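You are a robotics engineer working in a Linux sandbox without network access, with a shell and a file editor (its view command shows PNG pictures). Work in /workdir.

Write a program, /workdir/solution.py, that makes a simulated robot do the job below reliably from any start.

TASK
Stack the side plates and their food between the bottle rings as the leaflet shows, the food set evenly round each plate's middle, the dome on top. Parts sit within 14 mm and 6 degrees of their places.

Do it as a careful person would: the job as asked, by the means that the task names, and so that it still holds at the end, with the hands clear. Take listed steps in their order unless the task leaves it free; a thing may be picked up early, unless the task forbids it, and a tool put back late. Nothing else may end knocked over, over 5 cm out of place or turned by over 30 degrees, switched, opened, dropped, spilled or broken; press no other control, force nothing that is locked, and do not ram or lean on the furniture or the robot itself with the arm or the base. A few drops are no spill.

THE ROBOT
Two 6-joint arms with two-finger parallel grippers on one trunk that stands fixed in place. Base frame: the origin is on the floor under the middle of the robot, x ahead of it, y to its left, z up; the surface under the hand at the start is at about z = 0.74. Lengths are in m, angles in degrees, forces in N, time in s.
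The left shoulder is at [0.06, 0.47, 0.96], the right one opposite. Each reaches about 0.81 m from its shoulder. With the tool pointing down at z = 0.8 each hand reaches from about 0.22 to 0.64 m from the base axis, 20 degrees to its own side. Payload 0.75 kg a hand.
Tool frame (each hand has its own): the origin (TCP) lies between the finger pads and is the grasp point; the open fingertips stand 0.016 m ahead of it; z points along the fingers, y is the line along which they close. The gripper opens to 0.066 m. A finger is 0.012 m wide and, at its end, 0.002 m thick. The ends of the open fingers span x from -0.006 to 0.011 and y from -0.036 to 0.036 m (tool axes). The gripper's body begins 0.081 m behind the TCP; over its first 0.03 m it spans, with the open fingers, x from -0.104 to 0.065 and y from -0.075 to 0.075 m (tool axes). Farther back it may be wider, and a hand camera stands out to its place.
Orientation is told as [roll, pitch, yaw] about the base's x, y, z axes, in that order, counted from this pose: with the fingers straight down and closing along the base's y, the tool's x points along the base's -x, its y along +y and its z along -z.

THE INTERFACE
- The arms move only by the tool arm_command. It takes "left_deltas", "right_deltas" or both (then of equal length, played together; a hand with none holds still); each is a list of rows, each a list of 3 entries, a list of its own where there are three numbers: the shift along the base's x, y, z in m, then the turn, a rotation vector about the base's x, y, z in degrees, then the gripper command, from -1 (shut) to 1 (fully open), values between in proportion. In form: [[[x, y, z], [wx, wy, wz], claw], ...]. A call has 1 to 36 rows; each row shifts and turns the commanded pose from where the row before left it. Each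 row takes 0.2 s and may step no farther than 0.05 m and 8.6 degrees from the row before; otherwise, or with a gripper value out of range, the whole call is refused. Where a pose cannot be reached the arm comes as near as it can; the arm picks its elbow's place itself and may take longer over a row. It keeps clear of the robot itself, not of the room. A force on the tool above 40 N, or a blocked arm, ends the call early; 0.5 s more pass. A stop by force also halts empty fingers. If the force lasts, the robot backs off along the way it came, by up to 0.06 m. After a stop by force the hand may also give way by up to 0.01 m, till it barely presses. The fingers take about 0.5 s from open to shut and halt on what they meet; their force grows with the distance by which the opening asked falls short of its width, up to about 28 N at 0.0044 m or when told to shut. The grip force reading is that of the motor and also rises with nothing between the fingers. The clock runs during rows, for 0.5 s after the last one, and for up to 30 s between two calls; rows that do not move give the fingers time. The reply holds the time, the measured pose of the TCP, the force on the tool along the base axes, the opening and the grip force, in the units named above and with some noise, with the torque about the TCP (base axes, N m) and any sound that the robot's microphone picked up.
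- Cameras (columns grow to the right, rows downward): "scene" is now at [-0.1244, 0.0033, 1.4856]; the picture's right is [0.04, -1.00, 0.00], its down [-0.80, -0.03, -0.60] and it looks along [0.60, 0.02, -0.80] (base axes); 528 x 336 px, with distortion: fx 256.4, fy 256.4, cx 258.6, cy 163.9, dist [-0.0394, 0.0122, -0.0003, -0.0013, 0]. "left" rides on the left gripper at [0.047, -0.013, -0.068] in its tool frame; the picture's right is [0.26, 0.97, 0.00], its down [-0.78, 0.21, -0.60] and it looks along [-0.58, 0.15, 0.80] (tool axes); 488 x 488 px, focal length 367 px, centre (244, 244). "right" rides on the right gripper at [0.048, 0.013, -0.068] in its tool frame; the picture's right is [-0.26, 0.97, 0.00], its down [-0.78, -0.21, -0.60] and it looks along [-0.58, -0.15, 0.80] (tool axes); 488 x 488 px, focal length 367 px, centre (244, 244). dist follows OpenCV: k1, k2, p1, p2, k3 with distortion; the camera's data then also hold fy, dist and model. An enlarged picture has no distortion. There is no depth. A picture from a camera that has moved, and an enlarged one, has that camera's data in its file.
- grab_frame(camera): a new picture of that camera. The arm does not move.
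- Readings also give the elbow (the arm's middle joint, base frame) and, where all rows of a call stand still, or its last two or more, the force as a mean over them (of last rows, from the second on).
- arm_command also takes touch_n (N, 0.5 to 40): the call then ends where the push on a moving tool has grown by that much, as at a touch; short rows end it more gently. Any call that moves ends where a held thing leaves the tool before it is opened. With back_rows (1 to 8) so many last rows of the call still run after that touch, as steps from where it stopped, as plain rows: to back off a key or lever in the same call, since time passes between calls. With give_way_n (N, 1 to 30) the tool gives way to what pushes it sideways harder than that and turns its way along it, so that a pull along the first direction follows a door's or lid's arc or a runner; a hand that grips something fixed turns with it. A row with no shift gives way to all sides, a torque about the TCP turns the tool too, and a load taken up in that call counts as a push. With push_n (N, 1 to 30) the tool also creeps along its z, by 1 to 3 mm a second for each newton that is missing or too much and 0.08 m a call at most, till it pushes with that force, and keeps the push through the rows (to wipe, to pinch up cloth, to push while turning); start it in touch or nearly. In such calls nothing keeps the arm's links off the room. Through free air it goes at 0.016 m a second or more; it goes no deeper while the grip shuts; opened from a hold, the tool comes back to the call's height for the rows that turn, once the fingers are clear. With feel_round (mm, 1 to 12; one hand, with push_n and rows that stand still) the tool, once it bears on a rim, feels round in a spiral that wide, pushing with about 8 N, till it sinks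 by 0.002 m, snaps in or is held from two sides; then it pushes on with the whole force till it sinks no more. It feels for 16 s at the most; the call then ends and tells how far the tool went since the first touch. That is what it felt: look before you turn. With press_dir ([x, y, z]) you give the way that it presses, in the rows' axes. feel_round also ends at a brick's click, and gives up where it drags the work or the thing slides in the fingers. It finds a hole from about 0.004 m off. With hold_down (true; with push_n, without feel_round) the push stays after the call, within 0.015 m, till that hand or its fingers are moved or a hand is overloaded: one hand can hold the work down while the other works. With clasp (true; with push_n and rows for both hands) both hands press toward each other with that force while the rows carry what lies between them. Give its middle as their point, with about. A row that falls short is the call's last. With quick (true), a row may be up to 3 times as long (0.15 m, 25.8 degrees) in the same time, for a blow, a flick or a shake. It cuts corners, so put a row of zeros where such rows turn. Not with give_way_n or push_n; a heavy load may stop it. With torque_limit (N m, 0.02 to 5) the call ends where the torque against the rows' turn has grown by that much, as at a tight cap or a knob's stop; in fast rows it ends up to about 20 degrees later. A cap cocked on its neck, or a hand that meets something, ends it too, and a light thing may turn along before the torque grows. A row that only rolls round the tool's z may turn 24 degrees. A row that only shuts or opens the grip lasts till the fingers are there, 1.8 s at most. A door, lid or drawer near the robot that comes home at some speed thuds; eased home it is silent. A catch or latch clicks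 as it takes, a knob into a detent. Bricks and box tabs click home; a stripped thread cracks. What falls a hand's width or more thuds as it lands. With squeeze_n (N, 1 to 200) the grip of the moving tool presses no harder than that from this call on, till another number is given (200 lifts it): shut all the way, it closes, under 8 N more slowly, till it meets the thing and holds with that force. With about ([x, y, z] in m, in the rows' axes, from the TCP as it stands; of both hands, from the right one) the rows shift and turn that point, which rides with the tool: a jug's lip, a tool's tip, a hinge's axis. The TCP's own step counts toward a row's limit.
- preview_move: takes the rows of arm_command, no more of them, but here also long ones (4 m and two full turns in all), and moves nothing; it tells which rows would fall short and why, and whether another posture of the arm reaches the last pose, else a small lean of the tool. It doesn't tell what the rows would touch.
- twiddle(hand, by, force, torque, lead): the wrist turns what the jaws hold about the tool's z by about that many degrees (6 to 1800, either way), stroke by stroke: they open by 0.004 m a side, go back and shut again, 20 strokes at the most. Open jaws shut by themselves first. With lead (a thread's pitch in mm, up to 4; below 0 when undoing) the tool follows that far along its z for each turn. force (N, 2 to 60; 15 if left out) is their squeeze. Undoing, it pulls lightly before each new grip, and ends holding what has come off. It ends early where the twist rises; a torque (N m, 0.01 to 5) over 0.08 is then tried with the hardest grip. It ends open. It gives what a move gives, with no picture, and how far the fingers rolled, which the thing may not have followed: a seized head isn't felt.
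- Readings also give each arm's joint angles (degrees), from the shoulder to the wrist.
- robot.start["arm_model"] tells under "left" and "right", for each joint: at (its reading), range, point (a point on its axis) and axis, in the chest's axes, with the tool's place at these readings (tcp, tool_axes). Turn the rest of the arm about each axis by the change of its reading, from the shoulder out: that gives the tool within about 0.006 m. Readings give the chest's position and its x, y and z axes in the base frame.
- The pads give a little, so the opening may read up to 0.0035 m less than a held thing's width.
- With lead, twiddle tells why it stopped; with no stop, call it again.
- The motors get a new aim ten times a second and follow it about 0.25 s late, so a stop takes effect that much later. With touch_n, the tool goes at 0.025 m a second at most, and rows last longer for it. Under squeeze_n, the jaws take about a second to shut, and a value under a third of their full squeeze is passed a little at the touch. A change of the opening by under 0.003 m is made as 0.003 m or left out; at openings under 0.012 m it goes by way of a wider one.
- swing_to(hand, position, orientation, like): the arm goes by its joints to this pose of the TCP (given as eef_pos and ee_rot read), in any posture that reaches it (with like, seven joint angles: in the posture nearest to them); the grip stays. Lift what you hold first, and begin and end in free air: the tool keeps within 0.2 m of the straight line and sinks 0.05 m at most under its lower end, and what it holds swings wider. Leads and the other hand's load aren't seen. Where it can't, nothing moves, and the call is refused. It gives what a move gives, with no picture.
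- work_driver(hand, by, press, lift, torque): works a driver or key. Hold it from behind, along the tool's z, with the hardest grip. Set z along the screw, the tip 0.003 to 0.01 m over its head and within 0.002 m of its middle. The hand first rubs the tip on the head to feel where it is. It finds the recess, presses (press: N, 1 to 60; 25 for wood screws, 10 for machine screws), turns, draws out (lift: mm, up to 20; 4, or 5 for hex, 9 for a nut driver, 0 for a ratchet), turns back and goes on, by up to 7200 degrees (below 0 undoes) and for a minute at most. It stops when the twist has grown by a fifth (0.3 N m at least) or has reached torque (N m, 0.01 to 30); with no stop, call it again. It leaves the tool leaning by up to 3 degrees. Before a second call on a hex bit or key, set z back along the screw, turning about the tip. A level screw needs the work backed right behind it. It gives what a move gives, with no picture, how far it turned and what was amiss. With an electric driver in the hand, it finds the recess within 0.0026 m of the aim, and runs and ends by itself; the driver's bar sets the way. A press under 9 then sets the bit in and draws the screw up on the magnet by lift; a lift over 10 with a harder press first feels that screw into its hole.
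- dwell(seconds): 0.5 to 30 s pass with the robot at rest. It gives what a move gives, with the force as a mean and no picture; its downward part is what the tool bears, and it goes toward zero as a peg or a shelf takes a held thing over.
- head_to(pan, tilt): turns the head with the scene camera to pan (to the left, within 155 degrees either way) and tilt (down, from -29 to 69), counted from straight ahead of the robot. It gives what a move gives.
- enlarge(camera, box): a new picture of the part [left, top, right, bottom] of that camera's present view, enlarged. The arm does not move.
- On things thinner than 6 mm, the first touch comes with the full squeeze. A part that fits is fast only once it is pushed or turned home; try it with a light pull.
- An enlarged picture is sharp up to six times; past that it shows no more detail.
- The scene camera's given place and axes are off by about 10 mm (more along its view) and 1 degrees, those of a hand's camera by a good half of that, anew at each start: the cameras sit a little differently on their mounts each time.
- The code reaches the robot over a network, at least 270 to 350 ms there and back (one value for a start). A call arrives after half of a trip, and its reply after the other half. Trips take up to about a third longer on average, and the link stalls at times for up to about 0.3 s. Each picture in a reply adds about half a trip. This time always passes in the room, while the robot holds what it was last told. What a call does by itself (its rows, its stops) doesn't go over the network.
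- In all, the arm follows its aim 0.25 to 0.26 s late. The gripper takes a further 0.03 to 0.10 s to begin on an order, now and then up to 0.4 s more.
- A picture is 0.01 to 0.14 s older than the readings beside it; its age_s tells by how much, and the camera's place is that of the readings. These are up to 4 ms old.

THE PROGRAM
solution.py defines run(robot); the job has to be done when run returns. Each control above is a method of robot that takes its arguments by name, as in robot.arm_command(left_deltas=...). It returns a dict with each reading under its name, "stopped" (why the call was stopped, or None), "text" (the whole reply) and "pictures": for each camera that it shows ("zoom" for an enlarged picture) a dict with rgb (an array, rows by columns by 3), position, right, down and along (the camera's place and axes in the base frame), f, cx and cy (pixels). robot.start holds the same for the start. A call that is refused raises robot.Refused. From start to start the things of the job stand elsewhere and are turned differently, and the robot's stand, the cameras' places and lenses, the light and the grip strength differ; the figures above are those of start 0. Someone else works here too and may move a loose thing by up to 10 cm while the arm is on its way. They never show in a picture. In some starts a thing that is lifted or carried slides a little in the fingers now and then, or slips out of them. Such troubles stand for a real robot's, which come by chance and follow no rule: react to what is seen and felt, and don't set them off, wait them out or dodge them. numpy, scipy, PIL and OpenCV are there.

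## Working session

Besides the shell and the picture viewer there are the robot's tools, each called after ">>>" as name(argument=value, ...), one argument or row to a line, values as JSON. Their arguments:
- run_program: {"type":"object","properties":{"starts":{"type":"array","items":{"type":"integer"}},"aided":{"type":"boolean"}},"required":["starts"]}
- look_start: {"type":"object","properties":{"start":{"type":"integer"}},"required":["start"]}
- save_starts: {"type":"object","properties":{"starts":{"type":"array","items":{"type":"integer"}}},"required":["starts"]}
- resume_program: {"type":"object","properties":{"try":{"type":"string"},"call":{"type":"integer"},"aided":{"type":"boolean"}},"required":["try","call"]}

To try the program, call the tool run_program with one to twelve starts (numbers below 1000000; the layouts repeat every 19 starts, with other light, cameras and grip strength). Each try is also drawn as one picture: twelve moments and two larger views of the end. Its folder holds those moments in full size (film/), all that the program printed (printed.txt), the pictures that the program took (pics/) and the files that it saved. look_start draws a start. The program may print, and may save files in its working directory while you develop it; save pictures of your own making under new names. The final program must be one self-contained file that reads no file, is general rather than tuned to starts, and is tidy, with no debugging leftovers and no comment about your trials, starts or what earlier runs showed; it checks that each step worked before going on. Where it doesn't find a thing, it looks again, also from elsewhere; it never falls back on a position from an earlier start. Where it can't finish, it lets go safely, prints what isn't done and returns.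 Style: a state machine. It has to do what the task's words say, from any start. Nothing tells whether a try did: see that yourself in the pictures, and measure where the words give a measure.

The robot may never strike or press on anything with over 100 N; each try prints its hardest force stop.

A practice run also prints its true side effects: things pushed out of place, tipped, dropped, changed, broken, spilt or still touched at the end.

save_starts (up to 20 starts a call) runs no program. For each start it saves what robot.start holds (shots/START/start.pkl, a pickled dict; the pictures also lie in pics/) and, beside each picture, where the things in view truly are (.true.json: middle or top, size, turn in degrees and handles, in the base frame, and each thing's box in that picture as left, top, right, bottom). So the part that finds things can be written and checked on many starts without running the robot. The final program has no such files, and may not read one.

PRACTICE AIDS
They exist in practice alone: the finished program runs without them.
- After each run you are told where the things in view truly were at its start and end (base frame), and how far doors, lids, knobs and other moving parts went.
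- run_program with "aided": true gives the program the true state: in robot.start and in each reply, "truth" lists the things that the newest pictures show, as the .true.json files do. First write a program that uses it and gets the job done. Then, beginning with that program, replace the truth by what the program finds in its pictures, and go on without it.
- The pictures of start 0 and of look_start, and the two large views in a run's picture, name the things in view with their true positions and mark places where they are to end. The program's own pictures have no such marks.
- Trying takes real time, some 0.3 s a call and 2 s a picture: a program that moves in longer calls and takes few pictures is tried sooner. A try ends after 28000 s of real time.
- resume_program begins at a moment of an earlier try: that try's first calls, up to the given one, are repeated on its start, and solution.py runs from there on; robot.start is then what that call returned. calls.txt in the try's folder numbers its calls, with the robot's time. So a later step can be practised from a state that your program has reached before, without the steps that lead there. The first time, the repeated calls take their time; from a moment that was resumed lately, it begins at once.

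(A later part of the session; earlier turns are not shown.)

View /workdir/v/o.png

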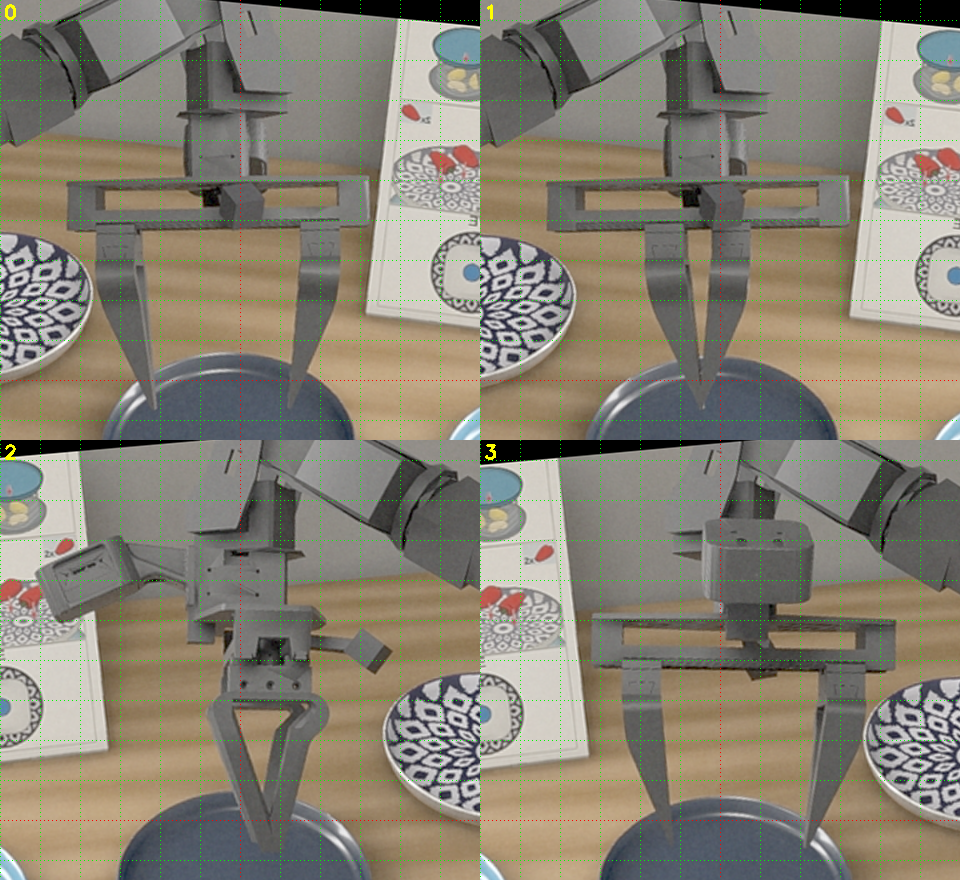

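```bash
cd /workdir && ls -la && cat explib.py && cat mk.sh
```

```text
total 104
drwxr-xr-x  7 agent agent 4096 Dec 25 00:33 .
drwxr-xr-x 22 root  root  4096 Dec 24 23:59 ..
-rw-r--r--  1 agent agent 1354 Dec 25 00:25 calfit.py
-rw-r--r--  1 agent agent 2738 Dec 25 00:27 calreg.py
-rw-r--r--  1 agent agent 1910 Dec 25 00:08 e1.py
-rw-r--r--  1 agent agent 1822 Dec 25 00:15 e2.py
-rw-r--r--  1 agent agent 2047 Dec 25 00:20 e3.py
-rw-r--r--  1 agent agent 1229 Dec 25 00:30 e4.py
-rw-r--r--  1 agent agent 3798 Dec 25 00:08 explib.py
-rw-r--r--  1 agent agent  767 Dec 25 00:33 grip.py
-rw-r--r--  1 agent agent 1186 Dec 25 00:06 kin0.py
-rw-r--r--  1 agent agent 2250 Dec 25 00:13 leaf.py
-rwxr-xr-x  1 agent agent   45 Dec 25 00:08 mk.sh
-rw-r--r--  1 agent agent  732 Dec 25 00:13 mont.py
-rw-r--r--  1 agent agent  855 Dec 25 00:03 montage.py
-rw-r--r--  1 agent agent 1554 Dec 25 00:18 ov.py
drwxr-xr-x  2 agent agent 4096 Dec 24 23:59 pics
drwxr-xr-x 21 agent agent 4096 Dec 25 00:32 runs
drwxr-xr-x 21 agent agent 4096 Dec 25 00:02 shots
-rw-r--r--  1 agent agent 5027 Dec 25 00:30 solution.py
drwxr-xr-x  3 agent agent 4096 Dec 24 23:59 start0
-rw-r--r--  1 agent agent 5550 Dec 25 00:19 trk.py
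drwxr-xr-x  2 agent agent 4096 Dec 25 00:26 v
import numpy as np, cv2, pickle
from scipy.spatial.transform import Rotation as Ro
np.set_printoptions(precision=4,suppress=True,linewidth=170)
R0=np.diag([-1.,1,-1])
def rv(v): return Ro.from_rotvec(np.radians(v)).as_matrix()
def tov(R): return np.degrees(Ro.from_matrix(R).as_rotvec())
def rpy(a): return Ro.from_euler('xyz',a,degrees=True).as_matrix()@R0
def Rz(a): return rv([0,0,a])
def Ry(a): return rv([0,a,0])
def Rx(a): return rv([a,0,0])
SG={'left':-1,'right':1}
def shoulder(h): return np.array([0.06,-0.47*SG[h],0.96])
def fk(h,q):
    s=SG[h]
    R=Rz(s*q[0])@Ry(q[1]); p=shoulder(h)+R@[0.0596,0,0.3]
    R=R@Ry(q[3]); p=p+R@[0,0,0.3]
    R=R@Rz(s*q[4])@Ry(q[5])@Rz(s*q[6])
    return p+R@[0,0,0.1997],R
def ik(h,p,R):
    s=SG[h]; W=np.array(p)-R[:,2]*0.1997-shoulder(h)
    q1=np.degrees(np.arctan2(W[1],W[0])); r=np.hypot(W[0],W[1]); d=np.hypot(r,W[2])
    L1=np.hypot(0.0596,0.3); a0=np.degrees(np.arctan2(0.0596,0.3))
    c=(d*d-L1*L1-0.09)/(2*L1*0.3)
    if abs(c)>1: return None
    e=np.arccos(c)
    t1=np.degrees(np.arctan2(r,W[2])-np.arctan2(0.3*np.sin(e),L1+0.3*np.cos(e)))
    q2=t1-a0; q4=np.degrees(e)+a0
    a,b,c=Ro.from_matrix((Rz(q1)@Ry(q2+q4)).T@R).as_euler('ZYZ',degrees=True)
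    return np.array([s*q1,q2,0,q4,s*a,b,s*c])
CAMP={'left':np.array([0.0474,-0.0128,-0.0677]),'right':np.array([0.0474,0.0128,-0.0677])}
class X:
    def __init__(s,robot):
        s.r=robot; s.last=dict(robot.start); s.grip={'left':1.,'right':1.}; s.log=[]; s.truth=robot.start.get('truth')
    def upd(s,r):
        s.last.update({k:v for k,v in r.items() if k!='pictures'})
        if r.get('truth'): s.truth=r['truth']
        if r.get('stopped'): print('STOPPED',r['stopped'])
        return r
    def pose(s,h): return np.array(s.last[h+'_eef_pos']),rpy(s.last[h+'_ee_rot'])
    def q(s,h): return np.array(s.last[h+'_joint angles'])
    def rows(s,h,p,R,step=0.03,ang=7,hold=0):
        p0,Rr=s.pose(h); d=np.array(p)-p0; w=tov(R@Rr.T)
        n=int(max(1,np.ceil(np.linalg.norm(d)/step),np.ceil(np.linalg.norm(w)/ang)))
        return [[(d/n).tolist(),(w/n).tolist(),s.grip[h]]]*n+[[[0,0,0],[0,0,0],s.grip[h]]]*hold
    def send(s,h,rows,**k):
        for i in range(0,len(rows),36):
            r=s.upd(s.r.arm_command(**{h+'_deltas':rows[i:i+36]},**k))
            if r['stopped']: break
        return r
    def go(s,h,p,R,fix=0,step=0.03,ang=7,hold=1,**k):
        if ik(h,p,R) is None: print('UNREACH',h,p)
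        r=s.send(h,s.rows(h,p,R,step,ang,hold),**k)
        for i in range(fix): r=s.send(h,s.rows(h,p,R,step,ang,hold),**k)
        return r
    def claw(s,h,g,n=1,**k):
        s.grip[h]=g
        return s.send(h,[[[0,0,0],[0,0,0],g]]*n,**k)
    def snap(s,c,tag=''):
        r=s.r.grab_frame(camera=c)
        if r.get('truth'): s.truth=r['truth']
        p=r['pictures'][c]; s.log.append(dict(tag=tag,cam=c,pic=p,read={k:v for k,v in s.last.items() if k not in('pictures','text','truth')},truth=r.get('truth')))
        return p
    def zoom(s,c,box,tag=''):
        r=s.r.enlarge(camera=c,box=[int(round(b)) for b in box])
        p=r['pictures']['zoom']; s.log.append(dict(tag=tag,cam=c,zoom=True,pic=p,read={k:v for k,v in s.last.items() if k not in('pictures','text','truth')},truth=r.get('truth')))
        return p
    def save(s): pickle.dump(s.log,open('log.pkl','wb'))
    def find(s,name): return [t for t in s.truth if name in t['name']]
def proj(p,P):
    d=np.asarray(P,float)-p['position']; z=d@p['along']
    return np.stack([p['cx']+p['f']*(d@p['right'])/z, p['cy']+p['f']*(d@p['down'])/z],-1)
def aim(h,target,dist,yaw,pitch):
    "tool pose whose camera looks at target from dist; pitch>0 = tool tips outward along yaw"
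    R=Rz(yaw)@Ry(-pitch)@R0
    al=R@np.array([-0.5765,-0.153*SG[h],0.8025])
    return np.array(target)-al*dist-R@CAMP[h],R
#!/bin/bash
cat explib.py "$1" > solution.py
```

```bash
cd /workdir && cat trk.py && cat calfit.py && cat calreg.py && cat ov.py && cat mont.py
```

```text
import pickle,sys,numpy as np,cv2
from explib import *
from ov import circ,rsq,draw,curves
from mont import mont
from scipy.ndimage import map_coordinates,gaussian_filter1d
def chans(rgb):
    f=rgb.astype(np.float32)
    return {'cold':cv2.GaussianBlur(f[...,2]-f[...,0],(0,0),.7),'white':cv2.GaussianBlur(f.min(2),(0,0),.6)}
def resample(P,ds):
    s=np.r_[0,np.cumsum(np.linalg.norm(np.diff(P,axis=0),axis=1))]; t=np.arange(0,s[-1],ds)
    f=lambda t:np.stack([np.interp(t,s,P[:,k]) for k in range(3)],1)
    T=f(t+.001)-f(t-.001); return f(t),T/np.linalg.norm(T,axis=1,keepdims=True)
def model(truth,RP=0.0955,HW=0.0643,RC=0.035):
    M=[]
    for t in truth:
        c=t['centre']
        if 'plate' in t['name']: M.append((*resample(circ(c,RP,c[2]+.0095,360),.006),0,t['name']))
        if 'ring' in t['name']: M+=[(*resample(rsq(c,t['yaw'],HW,RC,c[2]+dz,30),.006),1,'ring') for dz in(-.029,.029)]
        if 'dome' in t['name']: M+=[(*resample(rsq(c,t['yaw'],HW,RC,c[2]-.051,30),.006),1,'dome'),(*resample(circ(c,0.0205,c[2]+.0515),.004),2,'cap')]
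    return np.vstack([m[0] for m in M]),np.vstack([m[1] for m in M]),np.concatenate([[m[2]]*len(m[0]) for m in M]),np.concatenate([[m[3]]*len(m[0]) for m in M])
def moved(p,d):
    q=dict(p); R=rv(d[3:6]); q['position']=p['position']+d[:3]/1000
    for k in('right','down','along'): q[k]=R@p[k]
    if len(d)>6: q['f']=p['f']*(1+d[6]/100)
    return q
def profiles(ch,p,P,T,K,w,mask=None):
    u=proj(p,P); t=proj(p,P+T*1e-4)-u; t/=np.linalg.norm(t,axis=1,keepdims=True); n=np.c_[t[:,1],-t[:,0]]
    z=(P-p['position'])@p['along']; H,W=p['rgb'].shape[:2]
    ok=(z>.03)&(u[:,0]>3)&(u[:,0]<W-3)&(u[:,1]>3)&(u[:,1]<H-3)
    if mask is not None: ok&=mask[np.clip(u[:,1].astype(int),0,H-1),np.clip(u[:,0].astype(int),0,W-1)]
    s=np.arange(-w-4,w+4.1,.5); out=np.zeros((len(P),len(s)),np.float32)
    for k,name in((0,'cold'),(1,'white'),(2,'cold')):
        i=np.where(ok&(K==k))[0]
        if not len(i): continue
        g=0
        for o in(-1.5,0,1.5):
            q=(u[i]+o*t[i])[:,None]+s[None,:,None]*n[i][:,None]-.5
            g=g+cv2.remap(ch[name],q[...,0].astype(np.float32),q[...,1].astype(np.float32),cv2.INTER_LINEAR,borderMode=cv2.BORDER_REPLICATE)/3
        if k!=1: r=gaussian_filter1d(g,1.2,axis=1,order=1)*2
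        else:
            sg=max(1.5,np.median(p['f']/z[i])*0.0009*2); r=-gaussian_filter1d(g,sg,axis=1,order=2)*sg*sg
        out[i]=np.maximum(r,0)
    return u,n,ok,s[8:-8],out[:,8:-8]
def fit(p0,M,d=None,mask=None,prior=(15,15,15,4,4,4),sched=(40,28,20,14,10,7,5,3,2,1.5,1,1)):
    P,T,K,N=M; ch=chans(p0['rgb']); d=np.zeros(len(prior)) if d is None else d.copy(); Pi=np.diag(1/np.array(prior,float)**2)
    for sg in sched:
        p=moved(p0,d); u,n,ok,s,r=profiles(ch,p,P,T,K,max(3,2.5*sg),mask)
        J=np.stack([((proj(moved(p0,d+e*1e-3),P)-u)*n).sum(1)/1e-3 for e in np.eye(len(d))],1)
        r=np.minimum(r,25)**2; dd=np.zeros(len(d))
        for it in range(4):
            e=J@dd; w=r*np.exp(-.5*((s[None]-e[:,None])/sg)**2); S=w.sum(1)+1e-9; m=(w*s).sum(1)/S
            c=S/(S+60)*ok/max(sg,1.5)**2
            A=(J.T*c)@J; dd=np.linalg.solve(A+Pi,(J.T*c)@m-Pi@d)
        d+=dd
    res=m-J@dd; c=S/(S+60)*ok
    return d,np.sqrt((c*res**2).sum()/c.sum()),c.sum()/max(ok.sum(),1),np.linalg.inv(A+Pi),(res,c)
def coarse(p0,M,mask=None):
    P,T,K,N=M; ch=chans(p0['rgb']); best=(-1,None)
    gx=cv2.Sobel(cv2.GaussianBlur(ch['cold'],(0,0),2),5,1,0)/8; gy=cv2.Sobel(cv2.GaussianBlur(ch['cold'],(0,0),2),5,0,1)/8
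    wb=cv2.GaussianBlur(ch['white'],(0,0),2); hxx=cv2.Sobel(wb,5,2,0)/4;hyy=cv2.Sobel(wb,5,0,2)/4;hxy=cv2.Sobel(wb,5,1,1)/4
    H,W=gx.shape; G=np.arange(-51,52,3); DX,DY=[a.ravel() for a in np.meshgrid(G,G)]
    for roll in(-4,-2,0,2,4):
      for fw in (-15,0,15):
        d=np.r_[p0['along']*fw,p0['along']*roll]; p=moved(p0,d)
        u=proj(p,P); t=proj(p,P+T*1e-4)-u; t/=np.linalg.norm(t,axis=1,keepdims=True); n=np.c_[t[:,1],-t[:,0]]
        ok=((P-p['position'])@p['along']>.03)&(np.abs(u-244).max(1)<260)
        u,n,k=u[ok],n[ok],K[ok]; X=(u[:,:1]+DX).astype(int);Y=(u[:,1:]+DY).astype(int); ins=(X>=0)&(X<W)&(Y>=0)&(Y<H); X=X.clip(0,W-1);Y=Y.clip(0,H-1)
        a,b=n[:,:1],n[:,1:]
        r=np.where(k[:,None]!=1,gx[Y,X]*a+gy[Y,X]*b,-2*(hxx[Y,X]*a*a+2*hxy[Y,X]*a*b+hyy[Y,X]*b*b))
        sc=(np.clip(r,0,8)*ins*(mask[Y,X] if mask is not None else 1)).sum(0); j=sc.argmax()
        if sc[j]>best[0]:
            best=(sc[j],d+np.r_[0,0,0,np.degrees((-DX[j]*p0['down']+DY[j]*p0['right'])/p0['f'])*.9])
    return best[1]
def fingermask(L,h):
    ims=np.array([l['pic']['rgb'].max(2) for l in L if l['cam']==h and not l.get('zoom') and l['read'][h+'_width']>.064])
    return cv2.dilate((np.percentile(ims,80,axis=0)<95).astype(np.uint8),np.ones((9,9)))==0
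if __name__=='__main__':
    L=pickle.load(open(sys.argv[1],'rb')); ims=[];out=[]
    masks={h:fingermask(L,h) for h in('left','right')}
    for i,l in enumerate(L):
        if l.get('zoom') or l['cam']=='scene' or l['tag']=='leaf': continue
        h=l['cam']; p=l['pic']; M=model(l['truth']); d=coarse(p,M,masks[h])
        d,rms,fr,C,_=fit(p,M,np.r_[d,0],masks[h],prior=(15,15,15,4,4,4,3),sched=(10,7,5,3,2,1.5,1,1,1))
        R=rpy(l['read'][h+'_ee_rot'])
        print(i,h[0],d.round(1),'tool',(R.T@d[3:6]).round(1),'rms %.2f fr %.2f'%(rms,fr),np.sqrt(np.diag(C))[[0,2,3,6]].round(2),np.round(l['read'][h+'_joint angles']))
        ims.append(draw(moved(p,d),curves(l['truth']))); out.append((i,h,d,C,rms,fr))
    mont(ims[:20],5,'v/o.png',(320,320),[o[0] for o in out])
from trk import *
import json
def full_truth(s):
    T={}
    for c in('scene','left','right'):
        for t in json.load(open(f'shots/{s}/pics/000_{c}.true.json'))['things']: T[(t['name'],tuple(t['centre']))]=t
    return list(T.values())
if __name__=='__main__':
  out={}
  for s in(0,4,11):
    L=pickle.load(open(f'runs/006_start{s}/log.pkl','rb')); T=full_truth(s); M=model(T)
    masks={h:fingermask(L,h) for h in('left','right')}
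    for i,l in enumerate(L):
        h=l['cam']; p=l['pic']; d=coarse(p,M,masks[h])
        d,rms,fr,C,_=fit(p,M,np.r_[d,0],masks[h],prior=(25,25,25,6,6,6,3),sched=(10,7,5,3,2,1.5,1,1,1))
        out.setdefault((s,h),[]).append(dict(i=i,tag=l['tag'],d=d,C=C,rms=rms,fr=fr,q=np.array(l['read'][h+'_joint angles']),pic={k:v for k,v in p.items() if k!='rgb'},p=np.array(l['read'][h+'_eef_pos']),rot=l['read'][h+'_ee_rot'],F=l['read'][h+'_ft_force']))
  pickle.dump(out,open('v/cal.pkl','wb'))
  for k,v in out.items():
    w=np.array([1/o['C'][6,6] for o in v]); f=np.array([o['d'][6] for o in v])
    print(k,'f%',(w@f/w.sum()).round(2),np.median(f).round(2),'fr',np.percentile([o['fr'] for o in v],[0,25,50]).round(2),'rms',np.percentile([o['rms'] for o in v],[50,100]).round(2))
  for o in out[(4,'right')]: print(o['tag'],o['d'].round(1),o['q'].round(0),np.sqrt(np.diag(o['C']))[[0,3,6]].round(1),round(o['fr'],2))
import pickle,numpy as np
from explib import *
D=pickle.load(open('v/cal.pkl','rb'))
def joints(h,q):
    s=SG[h]; ez,ey=np.array([0,0,1.]),np.array([0,1.,0]); P=[];A=[]
    p=shoulder(h); P.append(p);A.append(s*ez); R=Rz(s*q[0]); P.append(p);A.append(R@ey)
    R=R@Ry(q[1]); p=p+R@[0.0596,0,0.3]; P.append(p);A.append(R@ey)
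    R=R@Ry(q[3]); p=p+R@[0,0,0.3]; P.append(p);A.append(s*R@ez)
    R=R@Rz(s*q[4]); P.append(p);A.append(R@ey); R=R@Ry(q[5]); P.append(p);A.append(s*R@ez); R=R@Rz(s*q[6])
    return np.array(P),np.array(A),p+R@[0,0,0.1997],R
def feats(h,o):
    P,A,tcp,R=joints(h,o['q']); c=o['pic']['position']
    J=np.vstack([np.cross(A,c-P).T*np.pi/180*1000,A.T])
    ms=[(0.8,(P[1]+P[2])/2,1),(0.9,(P[2]+P[3])/2,2),(0.9,P[4]+R@[-0.015,0,0.09],5)]
    tau=np.array([sum(np.cross(cm-P[j],[0,0,-9.8*m])@A[j] for m,cm,k in ms if k>=j) for j in range(6)])
    mount=np.zeros((6,6)); mount[:3,:3]=R; mount[3:,3:]=R
    return J,tau,mount,np.radians(o['q'][[0,1,3,4,5,6]]),tcp,R,c
def regress(key,kind,verbose=False):
    s,h=key; X=[];Y=[];Wt=[]
    for o in D[key]:
        C=o['C']; d=o['d'][:6]-C[:6,6]/C[6,6]*o['d'][6]; C=C[:6,:6]-np.outer(C[:6,6],C[:6,6])/C[6,6]
        C=C+np.diag([.3,.3,.3,.05,.05,.05])**2
        J,tau,mount,q,tcp,R,c=feats(h,o); cols=[(J,1.5),(mount[:,:3],5),(mount[:,3:],1)]
        if 'g' in kind: cols.append((J[:,1:5]*tau[1:5],1))
        if 'b' in kind: cols.append((J[:,1:]*np.tanh(tau[1:]/.03),1))
        if 's' in kind: cols.append((J*(q-[.6,.3,1.4,0,1.2,0]),1))
        if 'e' in kind: cols+= [(J*np.sin(q),1),(J*np.cos(q),1)]
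        if 'E' in kind: cols+= [(J*np.sin(2*q),.5),(J*np.cos(2*q),.5)]
        if 'B' in kind:
            b=np.eye(6); b[:3,3:]=np.cross(np.eye(3),c-shoulder(h)).T*np.pi/.18; cols+=[(b[:,:3],5),(b[:,3:],1)]
        X.append(np.hstack([a for a,_ in cols])); pr=np.concatenate([[b]*a.shape[1] for a,b in cols]); Y.append(d); Wt.append(np.linalg.inv(np.linalg.cholesky(C)))
    X=np.array(X);Y=np.array(Y);Wt=np.array(Wt); w=np.ones(len(X))
    def solve(w):
        A=((Wt@X)*w[:,None,None]).reshape(-1,X.shape[2]); b=((Wt@Y[...,None])*w[:,None,None]).ravel()
        return np.linalg.solve(A.T@A+np.diag(1/pr**2),A.T@b)
    for it in range(8):
        th=solve(w); r=Y-X@th; m=np.sqrt(((Wt@r[...,None])**2).mean((1,2))); w=1/np.sqrt(1+(m/2)**2)
    loo=np.array([Y[i]-X[i]@solve(w*(np.arange(len(X))!=i)) for i in range(len(X))]); m=np.sqrt(((Wt@loo[...,None])**2).mean((1,2)))
    print(key,kind.ljust(5),'LOO med m %.2f'%np.median(m),'med|r|',np.median(np.abs(loo),0).round(2))
    if verbose: print('    ',th.round(2))
    return loo,th
if __name__=='__main__':
  for k in D:
    for kind in('','g','gb','gs','ge','geE','gB'): regress(k,kind,kind in('ge','gs'))
import pickle,sys,numpy as np,cv2
from explib import *
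from mont import mont
def circ(c,r,z,n=90):
    a=np.linspace(0,2*np.pi,n+1); return np.c_[c[0]+r*np.cos(a),c[1]+r*np.sin(a),np.full(n+1,z)]
def rsq(c,yaw,hw,rc,z,n=8):
    P=[]
    for k in range(4):
        a=np.radians(np.linspace(0,90,n)+90*k); m=np.radians(45+90*k)
        P.append(np.c_[(hw-rc)*2**.5*np.cos(m)+rc*np.cos(a),(hw-rc)*2**.5*np.sin(m)+rc*np.sin(a),np.zeros(n)])
    P=np.vstack(P+[P[0][:1]]); return P@Rz(yaw).T+[c[0],c[1],z]
def curves(truth):
    C=[]
    for t in truth:
        c=t['centre']
        if 'plate' in t['name']: C.append(circ(c,0.0955,c[2]+.01))
        if 'ring' in t['name']: C+= [rsq(c,t['yaw'],0.0645,0.035,c[2]+dz) for dz in(-.03,.03)]
        if 'dome' in t['name']: C+= [rsq(c,t['yaw'],0.0645,0.035,c[2]-.052),circ(c,0.0205,c[2]+.052)]
        if 'board' in t['name']: C.append(np.array([[.13,.0625,0],[-.13,.0625,0],[-.13,-.0625,0],[.13,-.0625,0],[.13,.0625,0]])@Rz(t['yaw']).T+[c[0],c[1],.75])
    return C
def draw(p,C,col=(0,255,0),im=None):
    im=p['rgb'].copy() if im is None else im
    for P in C:
        z=(P-p['position'])@p['along']; uv=proj(p,P)-.5
        for i in range(len(P)-1):
            if z[i]>.02 and z[i+1]>.02 and np.abs(uv[i:i+2]).max()<5000: cv2.line(im,tuple((uv[i]*16).astype(int)),tuple((uv[i+1]*16).astype(int)),col,1,cv2.LINE_AA,4)
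    return im
if __name__=='__main__':
    L=pickle.load(open(sys.argv[1],'rb')); idx=eval(sys.argv[2])
    mont([draw(L[i]['pic'],curves(L[i]['truth'])) for i in idx],4,'v/o.png',None,idx)
import pickle,sys,numpy as np,cv2
def mont(ims,n,out,size=None,labels=None):
    if size: ims=[cv2.resize(i,size,interpolation=cv2.INTER_AREA) for i in ims]
    H=max(i.shape[0] for i in ims);W=max(i.shape[1] for i in ims)
    M=np.zeros(((len(ims)+n-1)//n*H,n*W,3),np.uint8)
    for k,i in enumerate(ims):
        i=i.copy(); cv2.putText(i,str(labels[k] if labels else k),(4,18),0,0.6,(255,255,0),2)
        M[k//n*H:k//n*H+i.shape[0],k%n*W:k%n*W+i.shape[1]]=i
    cv2.imwrite(out,M[...,::-1])
if __name__=='__main__':
    L=pickle.load(open(sys.argv[1],'rb')); idx=eval(sys.argv[2]); n=int(sys.argv[3])
    sz=(int(sys.argv[4]),)*2 if len(sys.argv)>4 else None
    mont([L[i]['pic']['rgb'] for i in idx],n,'v/o.png',sz,list(idx))
```

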